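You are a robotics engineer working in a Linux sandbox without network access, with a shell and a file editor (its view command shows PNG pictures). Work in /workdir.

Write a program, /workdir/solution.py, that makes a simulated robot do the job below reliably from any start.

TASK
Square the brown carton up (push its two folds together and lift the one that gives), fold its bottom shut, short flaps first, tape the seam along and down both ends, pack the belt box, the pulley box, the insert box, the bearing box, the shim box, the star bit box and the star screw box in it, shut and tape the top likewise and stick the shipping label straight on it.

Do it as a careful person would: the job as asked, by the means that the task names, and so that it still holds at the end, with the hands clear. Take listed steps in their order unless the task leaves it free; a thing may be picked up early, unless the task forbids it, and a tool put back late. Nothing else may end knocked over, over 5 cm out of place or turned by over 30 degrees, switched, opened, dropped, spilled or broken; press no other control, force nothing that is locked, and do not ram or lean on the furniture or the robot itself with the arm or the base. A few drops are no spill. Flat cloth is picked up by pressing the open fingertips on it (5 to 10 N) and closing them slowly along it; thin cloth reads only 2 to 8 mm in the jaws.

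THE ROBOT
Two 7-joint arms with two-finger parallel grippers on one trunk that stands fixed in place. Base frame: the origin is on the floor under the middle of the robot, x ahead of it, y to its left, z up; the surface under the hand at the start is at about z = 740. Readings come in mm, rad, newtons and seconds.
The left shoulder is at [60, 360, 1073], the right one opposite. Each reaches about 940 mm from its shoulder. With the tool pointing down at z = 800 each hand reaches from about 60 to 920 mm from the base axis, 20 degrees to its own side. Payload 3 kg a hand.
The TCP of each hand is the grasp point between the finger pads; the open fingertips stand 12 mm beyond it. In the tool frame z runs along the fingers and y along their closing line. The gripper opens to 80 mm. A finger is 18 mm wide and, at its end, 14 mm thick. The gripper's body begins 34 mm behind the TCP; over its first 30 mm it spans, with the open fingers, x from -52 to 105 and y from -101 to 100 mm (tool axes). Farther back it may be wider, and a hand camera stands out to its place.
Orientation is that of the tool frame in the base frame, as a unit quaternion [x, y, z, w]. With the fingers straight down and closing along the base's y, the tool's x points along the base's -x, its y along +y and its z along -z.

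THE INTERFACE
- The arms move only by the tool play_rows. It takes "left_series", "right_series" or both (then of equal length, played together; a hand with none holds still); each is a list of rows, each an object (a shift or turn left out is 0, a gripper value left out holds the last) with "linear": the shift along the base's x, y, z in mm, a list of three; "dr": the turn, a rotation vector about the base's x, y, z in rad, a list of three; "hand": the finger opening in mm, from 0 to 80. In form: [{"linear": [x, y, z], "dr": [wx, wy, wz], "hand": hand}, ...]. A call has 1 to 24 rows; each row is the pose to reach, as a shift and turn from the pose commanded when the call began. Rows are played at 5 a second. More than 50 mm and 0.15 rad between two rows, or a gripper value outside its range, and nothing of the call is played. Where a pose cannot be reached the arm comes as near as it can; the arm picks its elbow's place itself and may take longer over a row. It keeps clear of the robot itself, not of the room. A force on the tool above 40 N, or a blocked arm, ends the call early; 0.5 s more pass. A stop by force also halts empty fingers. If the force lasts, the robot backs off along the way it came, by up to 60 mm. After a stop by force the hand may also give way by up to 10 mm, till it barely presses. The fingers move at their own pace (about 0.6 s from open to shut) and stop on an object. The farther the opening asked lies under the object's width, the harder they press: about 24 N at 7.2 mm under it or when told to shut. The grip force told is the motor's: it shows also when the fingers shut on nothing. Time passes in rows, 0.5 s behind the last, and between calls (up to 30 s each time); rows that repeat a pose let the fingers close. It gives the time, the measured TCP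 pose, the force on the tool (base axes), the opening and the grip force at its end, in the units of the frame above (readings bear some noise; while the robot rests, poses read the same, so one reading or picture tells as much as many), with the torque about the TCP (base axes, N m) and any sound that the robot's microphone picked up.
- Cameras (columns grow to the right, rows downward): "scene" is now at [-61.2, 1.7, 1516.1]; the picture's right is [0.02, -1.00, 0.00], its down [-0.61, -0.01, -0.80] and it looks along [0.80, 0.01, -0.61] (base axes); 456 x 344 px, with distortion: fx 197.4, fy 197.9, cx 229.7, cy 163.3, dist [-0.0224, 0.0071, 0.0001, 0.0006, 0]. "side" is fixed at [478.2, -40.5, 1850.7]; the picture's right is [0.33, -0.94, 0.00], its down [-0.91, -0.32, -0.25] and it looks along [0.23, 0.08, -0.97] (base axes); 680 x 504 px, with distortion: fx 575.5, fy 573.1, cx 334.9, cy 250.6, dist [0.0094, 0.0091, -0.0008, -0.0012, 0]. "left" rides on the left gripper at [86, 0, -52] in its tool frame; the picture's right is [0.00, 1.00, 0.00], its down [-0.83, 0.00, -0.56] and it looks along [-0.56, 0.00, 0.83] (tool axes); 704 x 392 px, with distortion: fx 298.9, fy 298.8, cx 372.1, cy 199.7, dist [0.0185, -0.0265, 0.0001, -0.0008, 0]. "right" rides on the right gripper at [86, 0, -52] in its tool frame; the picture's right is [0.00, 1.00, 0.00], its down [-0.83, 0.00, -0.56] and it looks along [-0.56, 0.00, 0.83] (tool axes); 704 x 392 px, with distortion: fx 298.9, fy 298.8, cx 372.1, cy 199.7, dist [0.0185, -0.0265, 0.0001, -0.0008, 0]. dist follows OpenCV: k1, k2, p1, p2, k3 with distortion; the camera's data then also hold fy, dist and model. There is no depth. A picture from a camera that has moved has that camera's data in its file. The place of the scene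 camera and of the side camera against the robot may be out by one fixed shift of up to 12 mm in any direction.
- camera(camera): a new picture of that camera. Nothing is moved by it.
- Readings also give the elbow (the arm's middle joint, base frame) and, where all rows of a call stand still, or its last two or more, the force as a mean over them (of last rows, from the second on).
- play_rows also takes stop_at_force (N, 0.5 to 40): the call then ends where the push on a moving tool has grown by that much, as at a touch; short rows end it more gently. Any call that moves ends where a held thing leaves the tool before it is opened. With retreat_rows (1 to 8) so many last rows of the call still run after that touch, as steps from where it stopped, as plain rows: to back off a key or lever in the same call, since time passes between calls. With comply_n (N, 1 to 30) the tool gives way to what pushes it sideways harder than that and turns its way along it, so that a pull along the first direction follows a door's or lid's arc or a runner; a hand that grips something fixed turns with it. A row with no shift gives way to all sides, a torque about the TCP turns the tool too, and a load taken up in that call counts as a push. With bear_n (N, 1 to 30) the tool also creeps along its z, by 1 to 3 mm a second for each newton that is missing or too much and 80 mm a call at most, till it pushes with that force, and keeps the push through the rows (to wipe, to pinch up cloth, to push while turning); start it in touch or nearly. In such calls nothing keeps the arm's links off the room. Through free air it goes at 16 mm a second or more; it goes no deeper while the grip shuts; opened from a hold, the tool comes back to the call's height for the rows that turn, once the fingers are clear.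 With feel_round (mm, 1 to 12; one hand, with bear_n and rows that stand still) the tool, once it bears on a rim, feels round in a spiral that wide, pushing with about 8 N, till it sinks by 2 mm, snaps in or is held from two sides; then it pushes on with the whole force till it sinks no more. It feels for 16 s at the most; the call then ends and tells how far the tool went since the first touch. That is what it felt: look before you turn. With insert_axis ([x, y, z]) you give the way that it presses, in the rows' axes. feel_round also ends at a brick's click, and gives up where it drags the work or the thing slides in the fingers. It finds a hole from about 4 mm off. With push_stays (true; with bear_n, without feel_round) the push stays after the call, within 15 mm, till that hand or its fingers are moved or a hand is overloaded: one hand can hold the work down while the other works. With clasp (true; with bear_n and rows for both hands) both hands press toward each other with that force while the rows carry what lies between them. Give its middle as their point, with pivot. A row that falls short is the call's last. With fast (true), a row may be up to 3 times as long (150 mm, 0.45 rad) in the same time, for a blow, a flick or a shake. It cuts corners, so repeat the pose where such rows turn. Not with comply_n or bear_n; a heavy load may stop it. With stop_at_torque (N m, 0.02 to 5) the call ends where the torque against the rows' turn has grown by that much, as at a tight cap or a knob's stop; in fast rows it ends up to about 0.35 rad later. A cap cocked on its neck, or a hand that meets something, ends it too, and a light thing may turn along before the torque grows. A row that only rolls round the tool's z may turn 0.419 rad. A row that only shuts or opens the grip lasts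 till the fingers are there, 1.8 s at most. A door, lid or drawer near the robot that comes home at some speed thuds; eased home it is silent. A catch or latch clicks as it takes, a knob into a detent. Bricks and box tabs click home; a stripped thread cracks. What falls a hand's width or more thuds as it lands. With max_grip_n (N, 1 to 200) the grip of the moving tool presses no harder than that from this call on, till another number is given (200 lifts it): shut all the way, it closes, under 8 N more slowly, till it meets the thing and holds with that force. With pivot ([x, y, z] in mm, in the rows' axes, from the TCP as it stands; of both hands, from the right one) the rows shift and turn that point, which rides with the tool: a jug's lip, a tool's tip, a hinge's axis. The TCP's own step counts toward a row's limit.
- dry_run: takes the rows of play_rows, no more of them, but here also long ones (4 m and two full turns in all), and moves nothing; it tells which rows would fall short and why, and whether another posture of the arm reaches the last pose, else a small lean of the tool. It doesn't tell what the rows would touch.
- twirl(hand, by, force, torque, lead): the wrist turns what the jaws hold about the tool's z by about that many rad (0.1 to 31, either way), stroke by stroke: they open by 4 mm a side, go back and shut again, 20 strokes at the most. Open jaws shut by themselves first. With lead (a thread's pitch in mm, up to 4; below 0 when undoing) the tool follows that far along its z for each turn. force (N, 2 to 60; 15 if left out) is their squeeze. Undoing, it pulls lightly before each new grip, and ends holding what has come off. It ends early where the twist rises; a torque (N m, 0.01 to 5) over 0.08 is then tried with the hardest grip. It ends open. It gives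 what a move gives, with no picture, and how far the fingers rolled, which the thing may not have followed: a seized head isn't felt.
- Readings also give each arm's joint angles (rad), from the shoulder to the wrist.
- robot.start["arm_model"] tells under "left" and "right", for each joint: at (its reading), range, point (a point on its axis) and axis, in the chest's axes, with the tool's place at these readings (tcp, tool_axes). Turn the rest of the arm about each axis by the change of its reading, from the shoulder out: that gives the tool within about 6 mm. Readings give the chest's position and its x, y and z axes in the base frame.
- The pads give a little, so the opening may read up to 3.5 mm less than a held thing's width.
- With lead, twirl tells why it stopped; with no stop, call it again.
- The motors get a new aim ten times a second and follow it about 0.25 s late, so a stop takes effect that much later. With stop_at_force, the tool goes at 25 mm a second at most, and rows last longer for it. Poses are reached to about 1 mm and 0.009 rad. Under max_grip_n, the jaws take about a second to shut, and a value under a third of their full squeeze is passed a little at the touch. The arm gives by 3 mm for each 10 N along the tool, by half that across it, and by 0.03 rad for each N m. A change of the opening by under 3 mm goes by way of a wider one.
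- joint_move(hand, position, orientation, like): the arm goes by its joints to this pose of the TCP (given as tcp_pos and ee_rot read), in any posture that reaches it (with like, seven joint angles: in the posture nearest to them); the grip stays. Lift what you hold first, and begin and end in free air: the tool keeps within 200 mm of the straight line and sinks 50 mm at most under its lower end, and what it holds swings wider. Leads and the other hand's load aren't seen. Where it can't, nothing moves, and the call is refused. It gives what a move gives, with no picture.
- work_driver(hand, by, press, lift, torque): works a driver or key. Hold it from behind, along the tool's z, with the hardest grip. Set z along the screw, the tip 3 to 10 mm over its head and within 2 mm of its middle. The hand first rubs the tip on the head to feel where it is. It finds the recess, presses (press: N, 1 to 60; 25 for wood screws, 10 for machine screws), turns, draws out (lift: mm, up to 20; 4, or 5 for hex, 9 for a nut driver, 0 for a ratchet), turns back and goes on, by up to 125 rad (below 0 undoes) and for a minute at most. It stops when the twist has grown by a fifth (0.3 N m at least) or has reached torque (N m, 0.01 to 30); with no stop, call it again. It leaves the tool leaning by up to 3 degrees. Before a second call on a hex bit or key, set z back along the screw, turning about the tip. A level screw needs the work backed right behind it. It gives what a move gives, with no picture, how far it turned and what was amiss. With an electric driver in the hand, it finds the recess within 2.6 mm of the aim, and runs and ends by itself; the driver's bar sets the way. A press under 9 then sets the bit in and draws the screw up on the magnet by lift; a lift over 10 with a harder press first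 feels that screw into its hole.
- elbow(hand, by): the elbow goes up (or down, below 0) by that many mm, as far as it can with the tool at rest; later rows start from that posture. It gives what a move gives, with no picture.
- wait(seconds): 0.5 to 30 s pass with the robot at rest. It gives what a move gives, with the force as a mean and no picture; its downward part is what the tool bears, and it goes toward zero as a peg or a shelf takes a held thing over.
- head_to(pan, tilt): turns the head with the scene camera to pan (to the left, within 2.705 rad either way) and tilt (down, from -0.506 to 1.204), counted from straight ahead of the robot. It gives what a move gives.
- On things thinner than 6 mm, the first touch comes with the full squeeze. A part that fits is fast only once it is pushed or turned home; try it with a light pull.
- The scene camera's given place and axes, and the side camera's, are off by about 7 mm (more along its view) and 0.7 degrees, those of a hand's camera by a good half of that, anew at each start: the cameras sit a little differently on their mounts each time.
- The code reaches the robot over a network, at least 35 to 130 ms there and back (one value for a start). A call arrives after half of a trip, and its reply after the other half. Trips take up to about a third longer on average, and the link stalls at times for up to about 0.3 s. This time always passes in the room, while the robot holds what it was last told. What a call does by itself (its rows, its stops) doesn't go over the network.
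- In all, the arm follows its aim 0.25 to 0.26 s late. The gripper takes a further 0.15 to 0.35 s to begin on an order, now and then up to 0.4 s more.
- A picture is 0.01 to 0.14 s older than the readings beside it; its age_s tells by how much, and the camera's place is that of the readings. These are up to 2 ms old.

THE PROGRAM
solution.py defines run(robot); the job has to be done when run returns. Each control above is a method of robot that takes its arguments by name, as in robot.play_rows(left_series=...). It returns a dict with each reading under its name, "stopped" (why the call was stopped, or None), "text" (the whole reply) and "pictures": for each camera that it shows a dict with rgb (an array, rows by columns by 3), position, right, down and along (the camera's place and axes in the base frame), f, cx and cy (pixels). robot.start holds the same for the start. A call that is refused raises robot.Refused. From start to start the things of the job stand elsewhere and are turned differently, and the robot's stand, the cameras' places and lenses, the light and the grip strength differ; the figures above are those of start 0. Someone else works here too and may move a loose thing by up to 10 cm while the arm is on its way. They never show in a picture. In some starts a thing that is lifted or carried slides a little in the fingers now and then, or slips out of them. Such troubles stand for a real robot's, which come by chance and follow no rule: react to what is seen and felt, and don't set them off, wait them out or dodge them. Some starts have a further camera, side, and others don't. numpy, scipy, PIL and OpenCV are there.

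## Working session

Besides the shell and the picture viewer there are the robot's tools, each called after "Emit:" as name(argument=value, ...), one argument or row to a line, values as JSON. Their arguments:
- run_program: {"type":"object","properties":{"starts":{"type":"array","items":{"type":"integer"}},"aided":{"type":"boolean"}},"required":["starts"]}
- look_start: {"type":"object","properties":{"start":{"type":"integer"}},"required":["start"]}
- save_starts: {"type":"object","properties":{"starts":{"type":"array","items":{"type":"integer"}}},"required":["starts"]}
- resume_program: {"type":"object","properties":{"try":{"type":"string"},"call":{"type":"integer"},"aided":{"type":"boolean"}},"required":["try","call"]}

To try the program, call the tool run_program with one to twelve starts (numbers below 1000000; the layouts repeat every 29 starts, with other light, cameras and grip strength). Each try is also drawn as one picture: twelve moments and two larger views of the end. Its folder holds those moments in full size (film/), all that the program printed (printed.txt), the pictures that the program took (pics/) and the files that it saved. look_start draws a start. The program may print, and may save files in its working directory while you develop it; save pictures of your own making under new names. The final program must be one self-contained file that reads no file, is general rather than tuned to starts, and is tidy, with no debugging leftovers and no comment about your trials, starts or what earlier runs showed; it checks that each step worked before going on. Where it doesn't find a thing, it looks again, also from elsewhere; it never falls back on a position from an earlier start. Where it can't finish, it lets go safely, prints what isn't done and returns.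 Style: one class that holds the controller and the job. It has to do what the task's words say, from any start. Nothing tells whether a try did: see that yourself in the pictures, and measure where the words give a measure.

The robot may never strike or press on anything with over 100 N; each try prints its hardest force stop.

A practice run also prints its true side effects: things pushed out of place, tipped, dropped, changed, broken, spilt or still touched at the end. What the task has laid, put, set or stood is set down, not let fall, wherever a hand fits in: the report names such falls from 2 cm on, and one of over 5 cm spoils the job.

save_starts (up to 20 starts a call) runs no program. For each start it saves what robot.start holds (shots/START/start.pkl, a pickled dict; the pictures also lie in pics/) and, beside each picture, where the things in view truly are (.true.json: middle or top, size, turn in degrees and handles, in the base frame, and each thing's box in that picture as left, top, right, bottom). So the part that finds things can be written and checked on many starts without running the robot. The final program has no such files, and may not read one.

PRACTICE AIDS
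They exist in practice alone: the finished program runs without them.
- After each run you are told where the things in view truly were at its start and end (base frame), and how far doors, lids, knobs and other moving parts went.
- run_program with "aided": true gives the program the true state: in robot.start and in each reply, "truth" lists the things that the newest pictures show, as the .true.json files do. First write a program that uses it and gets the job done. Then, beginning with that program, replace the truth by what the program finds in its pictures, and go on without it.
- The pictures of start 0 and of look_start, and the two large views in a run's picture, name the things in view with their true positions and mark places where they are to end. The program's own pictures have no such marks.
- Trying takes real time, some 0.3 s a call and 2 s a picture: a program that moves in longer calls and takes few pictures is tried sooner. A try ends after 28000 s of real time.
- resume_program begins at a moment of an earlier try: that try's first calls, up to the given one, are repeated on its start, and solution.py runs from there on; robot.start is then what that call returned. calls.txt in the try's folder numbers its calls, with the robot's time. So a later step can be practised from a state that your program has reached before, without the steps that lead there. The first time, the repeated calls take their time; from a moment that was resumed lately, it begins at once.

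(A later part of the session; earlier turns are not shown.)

```bash
cd /workdir; wc -l dev/main.py; grep -n "    def " dev/main.py
```

```text
1302 dev/main.py
202:    def __init__(self, robot):
222:    def pose(self, hand):
225:    def gap(self, hand):
228:    def force(self, hand):
231:    def listen(self):
238:    def wait(self, seconds=0.5):
241:    def move(self, step=40.0, turn=8.0, touch=None, **paths):
258:    def play(self, rows, touch=None, **arguments):
281:    def go(self, hand, *goals, **options):
284:    def reach(self, hand, goal, force=5.0):
290:    def both(self, *pairs, **options):
293:    def fingers(self, opening, *hands, most=200):
296:    def swing(self, hand, pose, like):
302:    def press(self, hand, force):
312:    def rise(self, *hands, height=TRAVEL):
315:    def park(self, *hands):
319:    def has_room(self, hand, pose):
328:    def shove(self, hand, tip, way, force=0):
343:    def put_back(self):
358:    def require(condition, complaint):
364:    def look(self, hand):
370:    def develop(self, picture, hand, pose, gap):
392:    def camera_pose(self, view, mounts=None):
396:    def project(self, view, points, mounts=None):
401:    def on_level(self, view, pixels, height):
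406:    def search(self, views, maps, shape, starts, steps):
410:        def score(trial):
415:        def climb(values):
431:    def fit(self, views, maps, shape, values, spread, calibrate=False):
441:        def outlines(trial):
446:        def misses(trial):
471:    def patches(self, view, likeness, height):
479:    def spot(self, view, colour, shape, height, size, turns):
492:    def seek(self, hand, stands, what, find):
501:    def home_in(self, hand, stands, what, find, grip):
512:    def match_lying(self, views, calibrate=False):
528:    def standing_shape(self, values):
532:    def match_standing(self, views):
543:    def find_gun(self, view):
547:    def find_fallen_gun(self, views):
562:    def find_label(self, view, height):
565:    def find_box(self, view, colour, size):
574:    def sharpest_outline(self, view, size, middle, span, pitch, yaws):
598:    def calibrate(self):
611:    def watch_lying(self):
621:    def drag(self):
623:        def tips(x, y, yaw, left_height, right_height):
642:    def lift_fold(self):
648:        def folds(squeeze, angle):
671:    def open_carton(self):
681:    def pinch(centre, axes, skew, bend=0.0):
692:    def stand_carton(self):
707:        def carry(*stages):
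727:    def set_carton(self, x, y, yaw):
731:    def at(self, along, across, height):
734:    def watch(self):
743:    def on_flap(self, flap, angle, radius, dip, inside=False):
758:    def over_ends(self):
763:    def spread_long_flaps(self, limit, seconds):
764:        def flaps(*angles):
778:    def spread_short_flaps(self):
779:        def flaps(near, far):
794:    def fold_short_flaps(self):
795:        def flaps(near, far):
808:    def fold_long_flaps(self):
810:        def flap(index, angle):
814:        def fold(hand, index, end):
819:        def keeper(height):
835:    def shut_short_flaps(self):
844:    def shut_long_flaps(self):
849:    def open_top(self):
863:    def on_handle(place, ahead=51):
866:    def grip_handle(self, grip):
876:    def take_gun(self):
895:    def gun_way(self, place):
903:    def restore_gun(self):
928:    def dangle_gun(self, grip, values):
949:    def measure_gun(self):
966:    def gun_pose(self, spot, lean):
972:    def lead_roller(self, *stages):
978:    def roll(self, spot, facing, force):
992:    def fingertips(self, along, across, push, tilt):
997:    def start_tape(self):
1014:    def tape_seam(self):
1040:    def cut_tape(self):
1058:    def seal(self):
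1074:    def clasp(self, centre, axes, tilt, gap):
1084:    def squeeze(self):
1088:    def turn_over(self):
1100:        def carry(*stages, step=25):
1120:    def box_grips(place, size, offset, tilt, depth):
1138:    def pack(self, name, colour, size, across, tilt, depth):
1146:        def choose(place):
1158:        def inside(height):
1174:    def take_label(self):
1185:        def pinch(share, back=0, height=0):
1199:    def press_label(self, along, across):
1206:    def lay_label(self):
1210:        def laying(height):
1223:    def label_on_carton(self):
1233:    def stick_label(self):
1248:    def open_idle_fingers(self):
1256:    def withdraw(self):
1262:    def let_go(self):
1272:    def steps(self):
1281:    def persist(self, step):
1291:    def work(self):
```

```bash
cd /workdir; cat dev/tg.py; cat dev/x6.py; cat dev/tail.py; cat dev/mk.py
```

```text
import sys; sys.path.insert(0,'/workdir/dev')
from off import *
d=glob.glob('/workdir/runs/%03d_*'%int(sys.argv[1]))[0]; ims=[]
for k in map(int,sys.argv[2:]):
    p,vs=load(d,k-2,k-1,k); fit=p.fit; out=[]
    def f(*a,**o): r=fit(*a,**o); out.append(r); return r
    p.fit=f; p.score=0; print(k,p.find_fallen_gun(vs),out,[{a:b for a,b in v['D']['truth'].get('red tape gun',{}).items() if a in('centre','tilt','yaw')} for v in vs][0])
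    ims+=[draw(p,v,fallen_gun_shape(out[0][0]) if out else None,scale=1,crop=False)[:,60:660] for v in vs]
show(ims,3)

def drop(s,phase,u):
    s.take_gun(); way=s.gun_way(s.gun_home)
    if phase=='out': W=way[::-1]; u=2-u if u<2 else u
    if phase=='out' and u>2: W=[way[2],shifted(s.gun_pose((170,-50),72),-110*s.s),s.gun_pose((160,-37),77)]; u-=2
    if phase=='back': W=[way[2],shifted(s.gun_pose((0,35),55),-170*s.s),s.gun_pose((-175,35),65)]
    i=int(u); a,b=W[i],W[i+1]; f=u-i
    end=(a[0]+f*(b[0]-a[0]),Rotation.from_rotvec(f*Rotation.from_matrix(b[1]@a[1].T).as_rotvec()).as_matrix()@a[1])
    s.go('right',*W[:i+1],end,step=25)
    try: s.fingers(40,'right')
    except Exception as e: print(e)
    s.held=None; s.wait(2); s.let_go()
class G(Dev):
    def find_fallen_gun(s,views):
        r=super().find_fallen_gun(views); k=[v for v in [s.robot.truth.get('red tape gun')] if v]; s.robot.truth.pop('red tape gun',0)
        print('   v%d'%views[-1]['k'],r,'m%.2f'%s.score,k and (k[0]['centre'],k[0]['yaw'],k[0]['tilt']),'#%d'%(s.robot.n+BASE)); return r
def run(robot):
    s = G(Proxy(robot)); s.stage=4; vars(s).update(pickle.loads(STATE))
    if FIRST==4:
        s.seal(); pickle.dump({k: v for k, v in vars(s).items() if k not in ('robot', 'reading', 'troubles')}, open('state05.pkl', 'wb')); print('5@%d'%(s.robot.n+BASE))
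    for phase,u in DROPS:
        print('drop',phase,u); drop(s,phase,u)
        for k in range(2):
            try: s.restore_gun(); break
            except s.troubles as e: print('  FAIL',e,[(x.name, x.lineno) for x in traceback.extract_tb(e.__traceback__)][1:-1]); s.let_go()
        else: return
        s.watch()
DROPS=[('out',1.9),('back',0.5),('out',2.6),('back',0.9),('out',3.2)]


# ---------------- development tail ----------------
import pickle, time, traceback
np.set_printoptions(precision=1, suppress=True, linewidth=200)
class Proxy:
    def __init__(s, r): s.r = r; s.start = r.start; s.Refused = r.Refused; s.n = 0; s.truth = {}; s.last = None; s.log = open('log.txt', 'w')
    def __getattr__(s, k):
        def f(**a):
            o = getattr(s.r, k)(**a); s.n += 1
            if k == 'camera':
                s.last = o['pictures'][a['camera']]; s.truth.update({t['name']: t for t in o.get('truth', [])}); s.now = {t['name']: t for t in o.get('truth', [])}
            else:
                ex = [l for l in o['text'].split('\n') if not l.startswith(('t:', 'left_', 'right_', 'chest', 'head', 'left joints', 'right joints', 'stops so far', 'hardest press'))]
                import inspect
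                fr = [x for x in inspect.stack(0) if x.function not in ('f', 'play', 'move', 'go', 'both', 'fingers', 'wait', 'rise', 'carry', 'swing', 'lead_roller')][0]
                s.log.write('%d %s:%d t%.0f ' % (s.n + BASE, fr.function, fr.lineno, o['t']) + ' | '.join('%s F%s g%.1f' % (np.array(o[h + '_tcp_pos']), np.array(o.get(h + '_mean force', o[h + '_contact_force'])), o[h + '_finger_gap']) for h in HANDS) + ' Tz%.2f %s\n' % ((np.array(o['right_torque']) @ Rotation.from_quat(o['right_ee_rot']).as_matrix())[2], ex or '')); s.log.flush()
                ex = [l for l in ex if not l.startswith(('heard: rip', 'heard: snap')) and not ('stop_at_force' in a and l.startswith('stopped'))]
                if ex: print('  #%d %s:%d' % (s.n + BASE, fr.function, fr.lineno), str(ex)[:260])
            return o
        return f
class Dev(Packer):
    k = 0
    def look(s, hand):
        v = super().look(hand); s.k += 1; v['k'] = s.k
        pickle.dump(dict(picture=s.robot.last, hand=hand, pose=s.pose(hand), gap=s.gap(hand), truth=s.robot.now, white=dict(s.white), mounts=s.mounts, stage=s.stage,
                         state=dict(lying=s.lying, centre=s.centre, yaw=s.yaw, flaps=s.flaps.copy(), hinge=s.hinge, face=s.face)), open('v%03d.pkl' % s.k, 'wb'))
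        return v
    def true(s):
        if not s.robot.truth: return {}
        s.robot.truth = {}
        try: s.robot.camera(camera='side')
        except s.robot.Refused: s.robot.camera(camera='scene')
        return s.robot.truth
    def say(s, *a):
        if VERBOSE: print(*a)
        print(*a, file=s.robot.log)
    def match_lying(s, views, calibrate=False):
        m = super().match_lying(views, calibrate); T = s.true(); k = T.get('brown carton inside'); e = ''
        if k:
            w = T.get('brown carton left wall') or T.get('brown carton right wall'); c = T.get('brown carton')
            p = c['centre'][:2] if c else np.array(k['top'][:2]) + 45 * np.array([-sin(k['yaw']), cos(k['yaw'])])
            tr = np.r_[p, k['yaw'], w['now']]; e = 'err %s' % (s.lying - tr)
            if USE_TRUTH: s.lying = tr; m = 1 + m
        s.say('  lying v%d' % views[-1]['k'], s.lying, e, 'm%.2f' % m, s.mounts.ravel() if calibrate else ''); return m
    def match_standing(s, views):
        m = super().match_standing(views); T = s.true(); k = T.get('brown carton inside'); e = ''
        if k:
            end = 'bottom' if s.hinge == HINGE_INVERTED else 'top'
            fl = [T.get('brown carton %s %s flap' % (n, end), {}).get('now', np.nan) for n in (('left', 'right', 'back', 'front') if end == 'bottom' else ('right', 'left', 'back', 'front'))]
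            tr = np.r_[k['top'][:2], wrap(k['yaw'], -10, 180)]; e = 'err %s true %s' % (np.r_[s.centre[:2], s.yaw] - tr, np.array(fl))
            if USE_TRUTH: s.set_carton(*tr); s.flaps = np.where(np.isnan(fl), s.flaps, fl); m = 1 + m
        s.say('  stand v%d' % views[-1]['k'], np.r_[s.centre[:2], s.yaw], s.flaps, e, 'm%.2f' % m); return m
    def cmp(s, name, r, views, conv, period):
        k = s.robot.truth.get(name); e = ''
        if k:
            tr = conv(k); e = 'err %s' % (None if r is None else np.r_[r[:2] - tr[:2], wrap(r[2] - tr[2], 0, period)])
            if USE_TRUTH: r = tr
        s.say('  %s v%d' % (name, views['k']), r, e, 'm%.2f' % s.score); return r
    def find_gun(s, views):
        return s.cmp('red tape gun', super().find_gun(views), views, lambda k: np.r_[np.array(k['centre'][:2]) + (rot(Z, k['yaw'] - 2) @ (-87, -20.3, 0))[:2], k['yaw']], 360)
    def find_label(s, views, h):
        return s.cmp('shipping label', super().find_label(views, h), views, lambda k: np.r_[k['centre'][:2], k['yaw'] + 90], 180)
    def find_box(s, views, colour, size, *a):
        return s.cmp([b[0] for b in BOXES if b[1] == colour][0], super().find_box(views, colour, size, *a), views, lambda k: np.r_[k['centre'][:2], k['yaw']], 90 if size[0] == size[1] else 180)
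    def measure_gun(s):
        super().measure_gun(); r=s.gun_seat[:,0]; k=s.true().get('red tape gun')
        s.say('  seat droop %.1f twist %.1f'%(10-np.degrees(np.arcsin(r[2])),np.degrees(np.arcsin(r[1]))), (np.array(k['centre'])-s.pose('right')[0])@s.pose('right')[1]@s.gun_seat if k else '')
    def steps(s):
        def wrapped(i, name, step):
            def f():
                s.stage = i
                if s.attempt: print('again', end=' '); print('== again', file=s.robot.log)
                st = {k: v for k, v in vars(s).items() if k not in ('robot', 'reading', 'troubles')}
                if not s.attempt: pickle.dump(st, open('state%02d.pkl' % i, 'wb'))
                print('%d@%d' % (i, s.robot.n + BASE), end='\n' if VERBOSE else ' '); print('== %d %s' % (i, name), file=s.robot.log)
                try: step()
                except Exception as e:
                    print('FAIL', name, repr(e), [(x.name, x.lineno) for x in traceback.extract_tb(e.__traceback__)][1:-1], '#%d' % (s.robot.n + BASE)); raise
            return name, f
        return [wrapped(i, *x) for i, x in enumerate(super().steps()) if FIRST <= i <= LAST]
def run(robot):
    p = Dev(Proxy(robot))
    if STATE: vars(p).update(pickle.loads(STATE))
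    p.attempt = 0
    p.work()
    pickle.dump({k: v for k, v in vars(p).items() if k not in ('robot', 'reading', 'troubles')}, open('state%02d.pkl' % (LAST + 1), 'wb')); print('%d@%d' % (LAST + 1, p.robot.n + BASE))
"""mk.py [truth] [quiet] [first=RUN:STEP] [last=N] [final] [extra=file]"""
import sys,glob,pickle,re
a=dict((x.split('=')+[1])[:2] for x in sys.argv[1:])
open('/workdir/solution.py','w').write('def run(robot): pass\n')
src=open('/workdir/dev/main.py').read()
if 'final' not in a:
    st=b''; first=0; base=0
    if 'first' in a:
        *r,first=map(int,a['first'].split(':')); d=glob.glob('/workdir/runs/%03d_start%s'%(r[0],r[1] if r[1:] else '*'))[0]
        st=open(d+'/state%02d.pkl'%first,'rb').read()
        base=int(re.search(r'(?<!\d)%d@(\d+)'%first,open(d+'/printed.txt').read()).group(1)); print('resume',d.split('/')[-1],base)
    src+='\nUSE_TRUTH=%s; VERBOSE=%s; FIRST=%d; LAST=%d; BASE=%d; STATE=%r\n'%('truth' in a,'quiet' not in a,first,int(a.get('last',99)),base,st)+open('/workdir/dev/tail.py').read()
    if 'extra' in a: src+=open(a['extra']).read()
open('/workdir/solution.py','w').write(src); compile(src,'s','exec')
```

```bash
cd /workdir; sed -n 1,620p dev/main.py
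```

```text
"""Erects a slotted carton, packs seven small boxes in it, tapes it shut and labels it.

Lengths are in mm, angles in degrees, forces in N, all in the base frame. A pose is (position, axes).
The carton's own axes are t (along its seam, away from the robot), s (across it, to the left) and up.
Its four flaps are listed near, far, left, right; a flap's angle is 0 upright and 90 folded shut.
"""
import cv2
import numpy as np
from scipy.spatial.transform import Rotation

X, Y, Z = np.eye(3)
HANDS = ("left", "right")
SIDES = {"left": 1, "right": -1}
SHOULDERS = {hand: np.array([60.0, 360.0 * side, 1073.0]) for hand, side in SIDES.items()}
FINGERTIP, FINGER_HALF_WIDTH, WRIST, WRIST_REACH = 12.0, 9.0, 207.0, 785.0
HAND_BODY = np.hstack([part.reshape(3, -1) for part in (
    np.mgrid[-21:21:2j, -101:101:9j, -103:-34:3j], np.mgrid[-52:110:6j, -30:30:3j, -84:-44:2j],
    np.mgrid[-45:45:3j, -45:45:3j, -250:-110:5j])]).T
TABLE, TRAVEL = 740.0, 1100.0

HALF_LONG, HALF_SHORT, HALF_WALL, FLAP, BOARD = 110.0, 80.0, 50.5, 80.0, 3.6
HINGE_INVERTED, HINGE_UPRIGHT = 921.5, 844.0
FACE_INVERTED, FACE_UPRIGHT = 925.0, 845.0
SQUARING_SPOT = np.array([606.0, 85.0, -90.0])
GUN_SPOT = np.array([670.0, -270.0])
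ROLL, ROLLER = np.array([125.0, 27.0, 0.0]), np.array([228.0, -37.0, 0.0])
LABEL_SIZE, LABEL_HEIGHT = (114.0, 76.0), 815.0

# name, colour, size, place across the carton, tilt of the hand, most depth of the grip under the box's top
BOXES = (("belt box", "black", (80, 44, 28), -32, 30, 0),
         ("pulley box", "green", (54, 54, 30), 44, 30, 0),
         ("insert box", "blue", (62, 42, 22), -36, 25, 4),
         ("bearing box", "yellow", (44, 44, 28), 42, 25, 6),
         ("shim box", "white", (58, 38, 20), -37, 25, 3),
         ("star bit box", "orange", (70, 28, 20), 38, 25, 3),
         ("star screw box", "red", (52, 34, 22), -37, 25, 5))

# Ranges of hue, saturation and brightness, with the grey of the table counted as white of brightness 1.
COLOURS = {"card": ((21, 43), (0.24, 0.90), (0.12, 9)),
           "tape": ((21, 40), (0.58, 1.10), (0.12, 9)),
           "red": ((-18, 14), (0.33, 1.10), (0.25, 9)),
           "handle": ((-18, 14), (0.33, 1.10), (-1, 9)),
           "orange": ((13, 30), (0.38, 1.10), (0.40, 9)),
           "yellow": ((39, 62), (0.45, 1.10), (0.40, 9)),
           "green": ((90, 175), (0.19, 1.10), (0.20, 9)),
           "blue": ((195, 250), (0.27, 1.10), (0.30, 9)),
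           "black": ((-99, 399), (-1, 0.25), (-1, 0.85)),
           "white": ((-99, 399), (-1, 0.16), (1.20, 9))}
COLOUR_BLEND = (8.0, 0.2, 0.3)


def sin(angle):
    return np.sin(np.radians(angle))


def cos(angle):
    return np.cos(np.radians(angle))


def wrap(angle, middle=0.0, period=360.0):
    return (angle - middle + period / 2) % period - period / 2 + middle


def rot(axis, angle):
    return Rotation.from_rotvec(np.radians(angle) * axis).as_matrix()


def frame(z, x):
    """Tool axes with the fingers along z and the camera's side as near to x as may be."""
    x = x - z * (x @ z)
    x = x / np.linalg.norm(x)
    return np.c_[x, np.cross(z, x), z]


def down(yaw, tilt=0.0):
    """Tool axes for a hand that points down and whose camera looks out along the yaw."""
    return rot(Z, yaw) @ frame(-Z, -X) @ rot(Y, tilt)


def shifted(pose, by):
    return pose[0] + by, pose[1]


def backed(pose, by):
    return pose[0] - by * pose[1][:, 2], pose[1]


def cuboid(origin, axes, xs, ys, zs):
    return origin + np.array([(x, y, z) for x in xs for y in ys for z in zs]) @ axes.T


def carton_shape(centre, axes, skew, upper=(0, 0, 0, 0), lower=0):
    """Walls and flaps of a carton whose corners stand at the angle skew."""
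    t, s, up = axes.T
    side, out = t * cos(skew) + s * sin(skew), s * cos(skew) - t * sin(skew)
    walls = ((-HALF_LONG * t, side, out), (HALF_LONG * t, side, -out),
             (HALF_SHORT * side, t, s), (-HALF_SHORT * side, t, -s))
    plates = []
    for index, (offset, along, normal) in enumerate(walls):
        half, hinge = (HALF_SHORT, HALF_WALL - BOARD) if index < 2 else (HALF_LONG, HALF_WALL)
        plates.append(cuboid(centre + offset, np.c_[along, normal, up], (-half, half), (0, BOARD), (-hinge, hinge)))
        for end, angle in ((up, upper[index]), (-up, lower)):
            flap = np.c_[along, normal * cos(angle) + end * sin(angle), end * cos(angle) - normal * sin(angle)]
            plates.append(cuboid(centre + offset + hinge * end, flap, (-half, half), (0, BOARD), (0, FLAP)))
    return np.array(plates)


def lying_frame(x, y, yaw, skew):
    """Centre and axes of a carton that lies on a long wall whose middle is at x, y."""
    t = rot(Z, yaw) @ X
    centre = np.array([x, y, TABLE + BOARD]) + HALF_SHORT * (t * cos(skew) + Z * sin(skew))
    return centre, np.c_[t, Z, np.cross(t, Z)]


def lying_shape(values):
    return carton_shape(*lying_frame(*values), values[3])


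def gun_shape(values):
    """The red parts of the tape gun: the handle, whose middle is at x, y, and the hub of the roll."""
    origin, axes = np.array([values[0], values[1], 0.0]), rot(Z, values[2])
    handle = cuboid(origin, axes, (-64.5, 64.5), (-11, 11), (754, 782))
    turns = np.arange(0, 360, 15)
    hub = np.c_[125 + 37 * cos(turns), 27 + 37 * sin(turns), np.full(len(turns), 794.0)]
    return np.array([np.tile(handle, (3, 1)), origin + hub @ axes.T])


def gun_axes(values):
    return rot(Z, values[3]) @ rot(Y, values[4]) @ rot(X, values[5])


def fallen_gun_shape(values):
    """Handle, roll and roller of a gun that lies anyhow: x, y and z of the handle's middle, then yaw, pitch and roll.

    Upside down, the gun's plate hides half of the roll."""
    turns, axes = np.arange(32) * 22.5, gun_axes(values)
    roll, roller = (centre + np.c_[radius * cos(turns), radius * sin(turns), np.repeat((-24, 24), 16)]
                    for centre, radius in ((ROLL, 54), (ROLLER, 13)))
    if axes[2, 2] < -0.7:
        roll[:, 1] = np.maximum(roll[:, 1], ROLL[1] + 5)
    handle = np.tile(cuboid(0, np.eye(3), (-64.5, 64.5), (-11, 11), (-14, 14)), (4, 1))
    return values[:3] + np.array([handle, roll, roller]) @ axes.T


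def block_shape(values, length, width, heights):
    origin = np.array([values[0], values[1], 0.0])
    return cuboid(origin, rot(Z, values[2]), (-length / 2, length / 2), (-width / 2, width / 2), heights)[None]


def silhouette(outline, size):
    mask = np.zeros(size, np.uint8)
    for corners in np.round(np.clip(outline, -3000, 3000) * 16).astype(np.int32):
        cv2.fillConvexPoly(mask, cv2.convexHull(corners), 1, shift=4)
    return mask


def sample(image, points):
    points = points.astype(np.float32)
    return cv2.remap(image, points[..., 0], points[..., 1], cv2.INTER_LINEAR)


def colour_map(view, colour):
    """How surely each pixel has this colour, from 0 to 1; small print is filled in."""
    low, high = np.array(COLOURS[colour], np.float32).T
    margin = np.minimum(view["hsv"] - low, high - view["hsv"]) / np.array(COLOUR_BLEND, np.float32)
    likeness = np.clip(0.5 + margin.min(axis=2), 0, 1)
    return cv2.GaussianBlur(cv2.morphologyEx(likeness, cv2.MORPH_CLOSE, np.ones((5, 5))), (0, 0), 0.8)


def edge_marks(view, likeness, outline, reach):
    """Points along a model's silhouette, and for each how far out the edge lies in the picture."""
    ends, shares = [], []
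    for body, corners in enumerate(outline):
        hull = cv2.convexHull(corners.astype(np.float32), returnPoints=False).ravel()
        for a, b in zip(hull, np.roll(hull, -1)):
            count = int(min(np.linalg.norm(corners[a] - corners[b]) / 3, 300) + 0.5)
            ends += [(body * len(corners) + a, body * len(corners) + b)] * count
            shares += list((np.arange(count) + 0.5) / max(count, 1))
    if not ends:
        return None
    ends, shares = np.array(ends), np.array(shares)[:, None]
    first, last = outline.reshape(-1, 2)[ends.T]
    points = first + shares * (last - first)
    normals = (last - first)[:, ::-1] * (1, -1) / np.linalg.norm(last - first, axis=1, keepdims=True)
    covered = silhouette(outline, likeness.shape).astype(np.float32)
    keep = (sample(covered, (points + 2 * normals)[None])[0] < 0.3) & (sample(view["free"], points[None])[0] > 0.99)
    if not keep.any():
        return None
    ends, shares, points, normals = ends[keep], shares[keep], points[keep], normals[keep]
    offsets = np.arange(-reach - 1.5, reach + 1.6, 0.5)
    profile = sample(likeness, points[:, None] + offsets[:, None] * normals[:, None])
    fall = profile[:, :-4] - profile[:, 4:]
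    best = 1 + np.argmax(fall[:, 1:-1] - 0.3 * np.abs(offsets[3:-3]) / reach, axis=1)
    before, peak, after = (fall[np.arange(len(best)), best + k] for k in (-1, 0, 1))
    found = offsets[2 + best] + np.clip(0.25 * (after - before) / np.maximum(2 * peak - before - after, 1e-6), -0.5, 0.5)
    return ends, shares, normals, points + found[:, None] * normals, peak > 0.25


class Packer:
    """Drives the two arms through the job and checks each step with the hand cameras and the force readings."""

    def __init__(self, robot):
        self.robot = robot
        self.troubles = RuntimeError, robot.Refused
        self.reading = robot.start
        self.aim = {hand: self.pose(hand) for hand in HANDS}
        self.mounts = np.zeros((2, 6))
        self.white = {}
        self.held, self.attempt = None, 0
        self.lying = None
        self.centre, self.yaw, self.t, self.s = np.zeros(3), 0.0, X, Y
        self.hinge, self.face = HINGE_INVERTED, FACE_INVERTED
        self.flaps = np.zeros(4)
        self.stacks = {1: TABLE + 4, -1: TABLE + 4}
        self.gun_seat, self.gun_load, self.gun_length = np.eye(3), np.zeros(3), 179.0
        self.roller, self.roller_shift = None, np.zeros(2)
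        self.gun_home, self.gun_astray = None, False
        self.taping = self.parted = self.taped = False

    # ----- motion -----

    def pose(self, hand):
        return np.array(self.reading[hand + "_tcp_pos"]), Rotation.from_quat(self.reading[hand + "_ee_rot"]).as_matrix()

    def gap(self, hand):
        return self.reading[hand + "_finger_gap"]

    def force(self, hand):
        return np.array(self.reading.get(hand + "_mean force", self.reading[hand + "_contact_force"]))

    def listen(self):
        """Tape rips as it comes off the roll and snaps as it parts."""
        for line in self.reading["text"].splitlines():
            for sound in line.replace(",", " ").split() if line.startswith("heard") else ():
                if sound in ("rip", "snap"):
                    self.taping, self.parted = sound == "rip", self.parted or sound == "snap"

    def wait(self, seconds=0.5):
        self.reading = self.robot.wait(seconds=seconds)

    def move(self, step=40.0, turn=8.0, touch=None, **paths):
        """Leads the named hands through lists of (position, axes[, opening]); tells whether a touch ended it."""
        rows = {hand: [] for hand in paths}
        for goals in zip(*paths.values()):
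            legs = []
            for hand, goal in zip(paths, goals):
                start = rows[hand][-1] if rows[hand] else self.aim[hand]
                legs.append((hand, start, goal[0] - start[0], Rotation.from_matrix(goal[1] @ start[1].T).as_rotvec(), goal[2:]))
            count = int(np.ceil(max(max(np.linalg.norm(leg[2]) / step, np.degrees(np.linalg.norm(leg[3])) / turn, 1) for leg in legs)))
            for hand, start, shift, swing, opening in legs:
                for share in np.arange(1, count + 1) / count:
                    rows[hand].append((start[0] + share * shift, Rotation.from_rotvec(share * swing).as_matrix() @ start[1], *opening))
        for first in range(0, max(map(len, rows.values())), 24):
            if self.play({hand: rows[hand][first:first + 24] for hand in rows}, touch):
                return True
        return False

    def play(self, rows, touch=None, **arguments):
        if touch:
            arguments["stop_at_force"] = touch
        for hand, series in rows.items():
            position, axes = self.aim[hand]
            arguments[hand + "_series"] = [
                {"linear": (row[0] - position).tolist(), "dr": Rotation.from_matrix(row[1] @ axes.T).as_rotvec().tolist(),
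                 **({"hand": float(row[2])} if len(row) > 2 else {})} for row in series]
        self.reading = self.robot.play_rows(**arguments)
        self.listen()
        stopped = self.reading["stopped"]
        short = [hand for hand in rows if np.linalg.norm(self.pose(hand)[0] - rows[hand][-1][0]) > 25]
        for hand in rows:
            self.aim[hand] = self.pose(hand) if stopped or hand in short else rows[hand][-1][:2]
        if stopped and "left the tool" in stopped:
            self.held = None
            raise RuntimeError(stopped)
        if stopped and not touch:
            raise RuntimeError(stopped)
        if short and not stopped:
            raise RuntimeError("the %s hand did not reach its pose" % short[0])
        return bool(stopped)

    def go(self, hand, *goals, **options):
        return self.move(**{hand: goals}, **options)

    def reach(self, hand, goal, force=5.0):
        """Feels its way to a pose; tells whether it got there, or as good as there."""
        if self.go(hand, goal, touch=force):
            self.go(hand, backed(self.aim[hand], 2))
        return np.linalg.norm(self.aim[hand][0] - goal[0]) < 6

    def both(self, *pairs, **options):
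        return self.move(left=[pair[0] for pair in pairs], right=[pair[1] for pair in pairs], **options)

    def fingers(self, opening, *hands, most=200):
        self.play({hand: [(*self.aim[hand], opening)] * 3 for hand in hands}, max_grip_n=most)

    def swing(self, hand, pose, like):
        self.reading = self.robot.joint_move(hand=hand, position=pose[0].tolist(), like=list(like),
                                             orientation=Rotation.from_matrix(pose[1]).as_quat().tolist())
        self.aim[hand] = self.pose(hand)
        self.require(not self.reading["stopped"], self.reading["stopped"])

    def press(self, hand, force):
        """Lowers a hand that touches, or nearly, till it bears down with this force."""
        for _ in range(7):
            self.go(hand, *[self.aim[hand]] * 3)
            missing = force - self.force(hand)[2]
            if abs(missing) < 2:
                return
            self.go(hand, shifted(self.aim[hand], -Z * np.clip(0.45 * missing, -4, 5)))
        self.require(missing < force / 2, "the %s hand found nothing to press on" % hand)

    def rise(self, *hands, height=TRAVEL):
        self.move(**{hand: [shifted(self.aim[hand], Z * max(height - self.aim[hand][0][2], 0))] for hand in hands})

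    def park(self, *hands):
        for hand in hands or HANDS:
            self.swing(hand, (np.array([560.0, 330 * SIDES[hand], TRAVEL]), down(-40 * SIDES[hand])), (0, -0.2, 0, 2.3, 0, 1, 0))

    def has_room(self, hand, pose):
        """Whether the arm reaches this pose with the hand clear of the table and of the standing carton."""
< truncated lines 321-372 >
...rray(picture.get("dist", np.zeros(5)), float)
        rgb = cv2.undistort(picture["rgb"].astype(np.float32), lens, bend)
        view = {"hand": HANDS.index(hand), "origin": np.array(picture["position"]), "lens": lens,
                "axes": np.c_[picture["right"], picture["down"], picture["along"]]}
        fingers = [np.r_[cuboid(*pose, (-11, 11), side * (gap / 2 + np.array([-2, 17])), (-10, 13)),
                         cuboid(*pose, (-13, 13), side * (gap / 2 + np.array([-2, 32])), (-40, -22))] for side in (1, -1)]
        hidden = silhouette(self.project(view, np.array(fingers)), rgb.shape[:2]) | (rgb.max(axis=2) < 1)
        view["free"] = cv2.erode(1 - hidden.astype(np.float32), np.ones((9, 9)), borderValue=0)
        spots = self.project(view, np.mgrid[570:930:10, -500:560:10, TABLE:TABLE + 1].reshape(3, 1, -1).transpose(1, 2, 0))
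        seen = sample(rgb, spots)[0][sample(view["free"], spots)[0] > 0.99] + 1
        chroma = np.log(seen / seen[:, 1:2])
        white = self.white.get(hand, np.full(3, 128.0))
        grey = np.abs(chroma - np.log(white / white[1])).max(axis=1) < (0.06 if hand in self.white else 0.2)
        if grey.sum() > 20:
            self.white[hand] = np.median(seen[grey], axis=0)
        view["rgb"] = cv2.GaussianBlur(rgb, (0, 0), 0.6) / self.white.get(hand, white).astype(np.float32)
        view["hsv"] = cv2.cvtColor(view["rgb"], cv2.COLOR_RGB2HSV)
        view["hsv"][..., 0] = wrap(view["hsv"][..., 0], 120)
        return view

    def camera_pose(self, view, mounts=None):
        mount = (self.mounts if mounts is None else mounts)[view["hand"]]
        return view["origin"] + view["axes"] @ mount[:3], view["axes"] @ Rotation.from_rotvec(np.radians(mount[3:])).as_matrix()

    def project(self, view, points, mounts=None):
        origin, axes = self.camera_pose(view, mounts)
        local = (points - origin) @ axes
        return local[..., :2] / np.maximum(local[..., 2:], 10) * np.diag(view["lens"])[:2] + view["lens"][:2, 2]

    def on_level(self, view, pixels, height):
        origin, axes = self.camera_pose(view)
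        rays = np.c_[pixels, np.ones(len(pixels))] @ np.linalg.inv(view["lens"]).T @ axes.T
        return origin + rays * (height - origin[2]) / np.minimum(rays[:, 2:], -0.05)

    def search(self, views, maps, shape, starts, steps):
        """Shifts a model's values, in ever smaller steps, till its silhouettes cover most of its colour."""
        gains = [((likeness - 0.5) * view["free"])[::2, ::2] for view, likeness in zip(views, maps)]

        def score(trial):
            bodies = shape(trial)
            return sum(cv2.sumElems(gain * silhouette(self.project(view, bodies) / 2, gain.shape))[0]
                       for view, gain in zip(views, gains))

        def climb(values):
            best = score(values)
            for scale in (1, 0.5, 0.25, 0.125):
                changes = [sign * scale * change for change in np.diag(steps) if change.any() for sign in (1, -1)]
                for _ in range(8):
                    start = best
                    for change in changes:
                        result = score(values + change)
                        if result > best + 1:
                            values, best = values + change, result
                    if best == start:
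                        break
            return values

        return max(map(climb, np.array(starts, float)), key=score)

    def fit(self, views, maps, shape, values, spread, calibrate=False):
        """Fits a model's silhouettes to the edges of its colour; gives its values and the share of edge that matches.

        With calibrate, the seats of the cameras on the hands are fitted along with it."""
        count = len(values)
        guess = np.r_[values, self.mounts.ravel()]
        spread = np.r_[spread, np.tile([3, 3, 5, 0.4, 0.4, 0.4], 2) * calibrate]
        basis = np.diag(spread)[spread > 0]
        state = np.zeros(len(basis))

        def outlines(trial):
            full = guess + trial @ basis
            bodies = shape(full[:count])
            return [self.project(view, bodies, full[count:].reshape(2, 6)) for view in views]

        def misses(trial):
            parts = []
            for outline, mark in zip(outlines(trial), marks):
                if mark:
                    ends, shares, normals, targets, _ = mark
                    first, last = outline.reshape(-1, 2)[ends.T]
                    parts.append(np.sum((first + shares * (last - first) - targets) * normals, axis=1))
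            return np.concatenate(parts)

        for reach in (10, 6, 4, 3, 3):
            marks = [edge_marks(*each, reach) for each in zip(views, maps, outlines(state))]
            if not any(marks):
                return np.array(values, float), 0.0
            clear = np.concatenate([mark[4] for mark in marks if mark])
            miss = misses(state)
            slopes = np.array([(misses(state + nudge) - miss) / 0.01 for nudge in 0.01 * np.eye(len(state))]).T
            change = np.zeros(len(state))
            for _ in range(5):
                weighted = slopes.T * clear / (1 + ((miss + slopes @ change) / (0.25 * reach)) ** 2) / 4
                change = -np.linalg.solve(weighted @ slopes + np.eye(len(state)), weighted @ miss + state)
            state += change
        full = guess + state @ basis
        self.mounts = full[count:].reshape(2, 6)
        return full[:count], np.sum(clear & (np.abs(misses(state)) < 2)) / max(len(clear), 25)

    def patches(self, view, likeness, height):
        """x, y, yaw, length and width of each patch of a colour over the table, taken to lie at this height."""
        mask = cv2.morphologyEx((likeness * view["free"] > 0.5).astype(np.uint8), cv2.MORPH_OPEN, np.ones((3, 3)))
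        for contour in cv2.findContours(mask, cv2.RETR_EXTERNAL, cv2.CHAIN_APPROX_SIMPLE)[0]:
            (x, y), sides, yaw = cv2.minAreaRect(self.on_level(view, contour[:, 0], height)[:, :2].astype(np.float32))
            if 450 < x < 1120 and abs(y) < 650:
                yield x, y, yaw + 90 * (sides[0] < sides[1]), max(sides), min(sides)

    def spot(self, view, colour, shape, height, size, turns):
        """x, y and yaw of the best match to a model among the patches of its colour that measure about size, or None."""
        likeness = colour_map(view, colour)
        best, needed = None, 0.6
        for x, y, yaw, *sides in self.patches(view, likeness, height):
            if 530 < x < 1000 and all(0.6 * due < side < due + 50 for side, due in zip(sides, size)):
                values = self.search([view], [likeness], shape, [(x, y, yaw + turn) for turn in turns], (8, 8, 16))
                values, match = self.fit([view], [likeness], shape, values, (10, 10, 10))
                if match > needed:
                    best, needed = values, match
        self.score = needed
        return best

    def seek(self, hand, stands, what, find):
        """Looks from one stand after the other till find makes the thing out."""
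        for stand in stands:
            self.go(hand, stand)
            found = find(self.look(hand))
            if found is not None:
                return found
        raise RuntimeError("the %s was not found" % what)

    def home_in(self, hand, stands, what, find, grip):
        """Finds a thing, then looks at it from just over its grip till it lies where it was last seen."""
        place = self.seek(hand, stands, what, find)
        for _ in range(4):
            self.go(hand, (*shifted(grip(place), 130 * Z), 80))
            before, place = place, self.seek(hand, [shifted(grip(place), height * Z) for height in (60, 130)] + stands, what, find)
            if np.linalg.norm(place[:2] - before[:2]) < 12 and abs(wrap(place[2] - before[2], 0, 90)) < 10:
                return place
            self.rise(hand, height=900)
        raise RuntimeError("the %s does not lie still" % what)

    def match_lying(self, views, calibrate=False):
        maps = [colour_map(view, "card") for view in views]
        if self.lying is None:
            grid = np.mgrid[400:1000:5, -500:600:5, TABLE + 10:TABLE + 11][..., 0].transpose(1, 2, 0)
            votes = sum(sample((likeness - 0.5) * view["free"], self.project(view, grid)) for view, likeness in zip(views, maps))
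            mask = cv2.morphologyEx((votes > 0).astype(np.uint8), cv2.MORPH_OPEN, np.ones((13, 13)))
            contours = cv2.findContours(mask, cv2.RETR_EXTERNAL, cv2.CHAIN_APPROX_NONE)[0]
            self.require(contours, "the flat carton was not found")
            outline = max(contours, key=cv2.contourArea)[:, 0]
            (x, y), sides, yaw = cv2.minAreaRect(grid[outline[:, 1], outline[:, 0], :2].astype(np.float32))
            yaw = wrap(yaw if sides[0] > sides[1] else yaw + 90, -90, 180)
            self.lying = np.array([x - HALF_SHORT * cos(yaw), y - HALF_SHORT * sin(yaw), yaw, 2])
        values = self.search(views, maps, lying_shape, [self.lying], (24, 24, 8, 0 if calibrate else 8))
        self.lying, match = self.fit(views, maps, lying_shape, values, (10, 10, 5, 0.3 if calibrate else 5), calibrate)
        return match

    def standing_shape(self, values):
        centre = np.array([values[0], values[1], self.hinge - HALF_WALL + values[8]])
        return carton_shape(centre, rot(Z, values[2]), values[3], values[4:8], 0 if self.hinge == HINGE_INVERTED else 90)

    def match_standing(self, views):
        maps = [colour_map(view, "card") for view in views]
        values = np.r_[self.centre[:2], self.yaw, 90, self.flaps, 0]
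        values = self.search(views, maps, self.standing_shape, [values], (24, 24, 8, 0, 0, 0, 0, 0, 0))
        values = self.search(views, maps, self.standing_shape, [values], (8, 8, 4, 4, 32, 32, 32, 32, 0))
        values, match = self.fit(views, maps, self.standing_shape, values, (10, 10, 5, 3, 10, 10, 10, 10, 2))
        if match > 0.45:
            self.set_carton(*values[:3])
            self.flaps = values[4:8]
        return match

    def find_gun(self, view):
        place = self.spot(view, "red", gun_shape, 780, (130, 24), (0, 180))
        return place if place is not None and abs(wrap(place[2])) < 75 else None

    def find_fallen_gun(self, views):
        """The values of fallen_gun_shape that fit these views, or None."""
        reds = [colour_map(view, "red") for view in views]
        maps = [np.maximum(red, colour_map(view, "tape")) for view, red in zip(views, reds)]
        handles = [patch for view, red in zip(views, reds) for patch in self.patches(view, red, 780)
                   if patch[1] < 50 and 60 < patch[3] < 190 and 15 < patch[4] < 0.5 * patch[3]]
        if not handles:
            return None
        x, y, yaw, *_ = min(handles, key=lambda patch: abs(patch[3] - 135))
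        starts = [(x, y, 770, yaw + turn, pitch, roll) for turn in (0, 180) for pitch, roll in ((0, 0), (0, 90), (0, 180), (-26, 270))]
        values = self.search(views, maps, fallen_gun_shape, starts, (16, 16, 8, 8, 4, 0))
        values, match = self.fit(views, maps, fallen_gun_shape, values, (10, 10, 10, 5, 5, 10))
        self.score = match
        return values if match > 0.3 else None

    def find_label(self, view, height):
        return self.spot(view, "white", lambda values: block_shape(values, *LABEL_SIZE, (height,)), height, LABEL_SIZE, (0,))

    def find_box(self, view, colour, size):
        top = TABLE + size[2]
        if colour == "black":
            _, x, y, yaw = self.sharpest_outline(view, size, np.array([750, 300, top]), 300, 2, range(0, 180, 5))
            score, *place = self.sharpest_outline(view, size, np.array([x, y, top]), size[0] // 2 + 8, 0.5, yaw + np.arange(-5, 6))
            return np.array(place) if score > 0.7 else None
        heights = (top,) if colour == "white" else (TABLE, top)
        return self.spot(view, colour, lambda values: block_shape(values, *size[:2], heights), np.mean(heights), size[:2], (0, 45, 90))

    def sharpest_outline(self, view, size, middle, span, pitch, yaws):
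        """Score, x, y and yaw of the best dark, printed rectangle near middle: only its edges tell it from a shadow."""
        layers = np.dstack([np.log(view["hsv"][..., 2] + 0.1), colour_map(view, "black"), view["free"]])
        grid = np.mgrid[-span:span + pitch:pitch, -span:span + pitch:pitch, 0:1][..., 0].transpose(1, 2, 0)
        length, width, stroke = (int(side / pitch) for side in (*size[:2], 7))
        best = (0, 0, 0, 0)
        for yaw in yaws:
            points = middle + grid @ rot(Z, yaw).T
            printed, dark, free = cv2.split(sample(layers, self.project(view, points)))
            plain = cv2.morphologyEx(printed, cv2.MORPH_OPEN, np.ones((stroke | 1, stroke | 1)))
            outline = 0
            for axis, across, window in ((0, length, (width, 1)), (1, width, (1, length))):
                step = np.abs(np.roll(plain, 1, axis) - np.roll(plain, -1, axis)) * (free > 0.99) / pitch
                edge = np.sqrt(np.abs(cv2.blur(step / (step + 0.05), window)))
                outline = outline + np.roll(edge, across // 2, axis) + np.roll(edge, -(across // 2), axis)
            darkness, lettering = (cv2.blur(layer * free, (width, length)) for layer in (dark, printed > plain + 0.25))
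            score = (outline / 4) ** 2 * np.minimum(darkness / 0.65, 1) * np.minimum(lettering / 0.12, 1) * (points[..., 0] > 540)
            peak = np.unravel_index(np.argmax(score), score.shape)
            best = max(best, (score[peak], *points[peak][:2], yaw))
        self.score = best[0]
        return best

    # ----- squaring the carton up -----

    def calibrate(self):
        """Finds the flat carton and, from how it looks from several sides, how the cameras sit on the hands."""
        self.rise(*HANDS, height=1040)
        views = []
        for left, right in (((540, 130, 0), (620, -330, 45)), ((700, 230, -90), (700, -170, 90)),
                            ((740, 170, -170), (640, -250, 90)), ((620, 350, -90), (540, -40, 0)),
                            ((620, 350, -90), (740, -90, 170))):
            self.both([(np.array([x, y, 1020.0]), down(yaw), 80) for x, y, yaw in (left, right)])
            views += [self.look(hand) for hand, stand in zip(HANDS, (left, right)) if abs(stand[1]) < 240]
        self.both([(np.array([640.0, 250 * side, 1020]), down(-90 * side)) for side in (1, -1)])
        self.lying, self.mounts = None, np.zeros((2, 6))
        self.require(self.match_lying(views, calibrate=True) > 0.55, "the flat carton was not made out")

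    def watch_lying(self):
        for back in (0, 60):
            centre = lying_frame(*self.lying)[0]
            self.both([(np.array([centre[0] - back, centre[1] + (170 + back) * side, 1000 + back]), down(-90 * side), 80)
                       for side in (1, -1)])
            if self.match_lying([self.look(hand) for hand in HANDS]) > 0.5:
                return
        self.lying = None
        raise RuntimeError("the lying carton was not made out")
```

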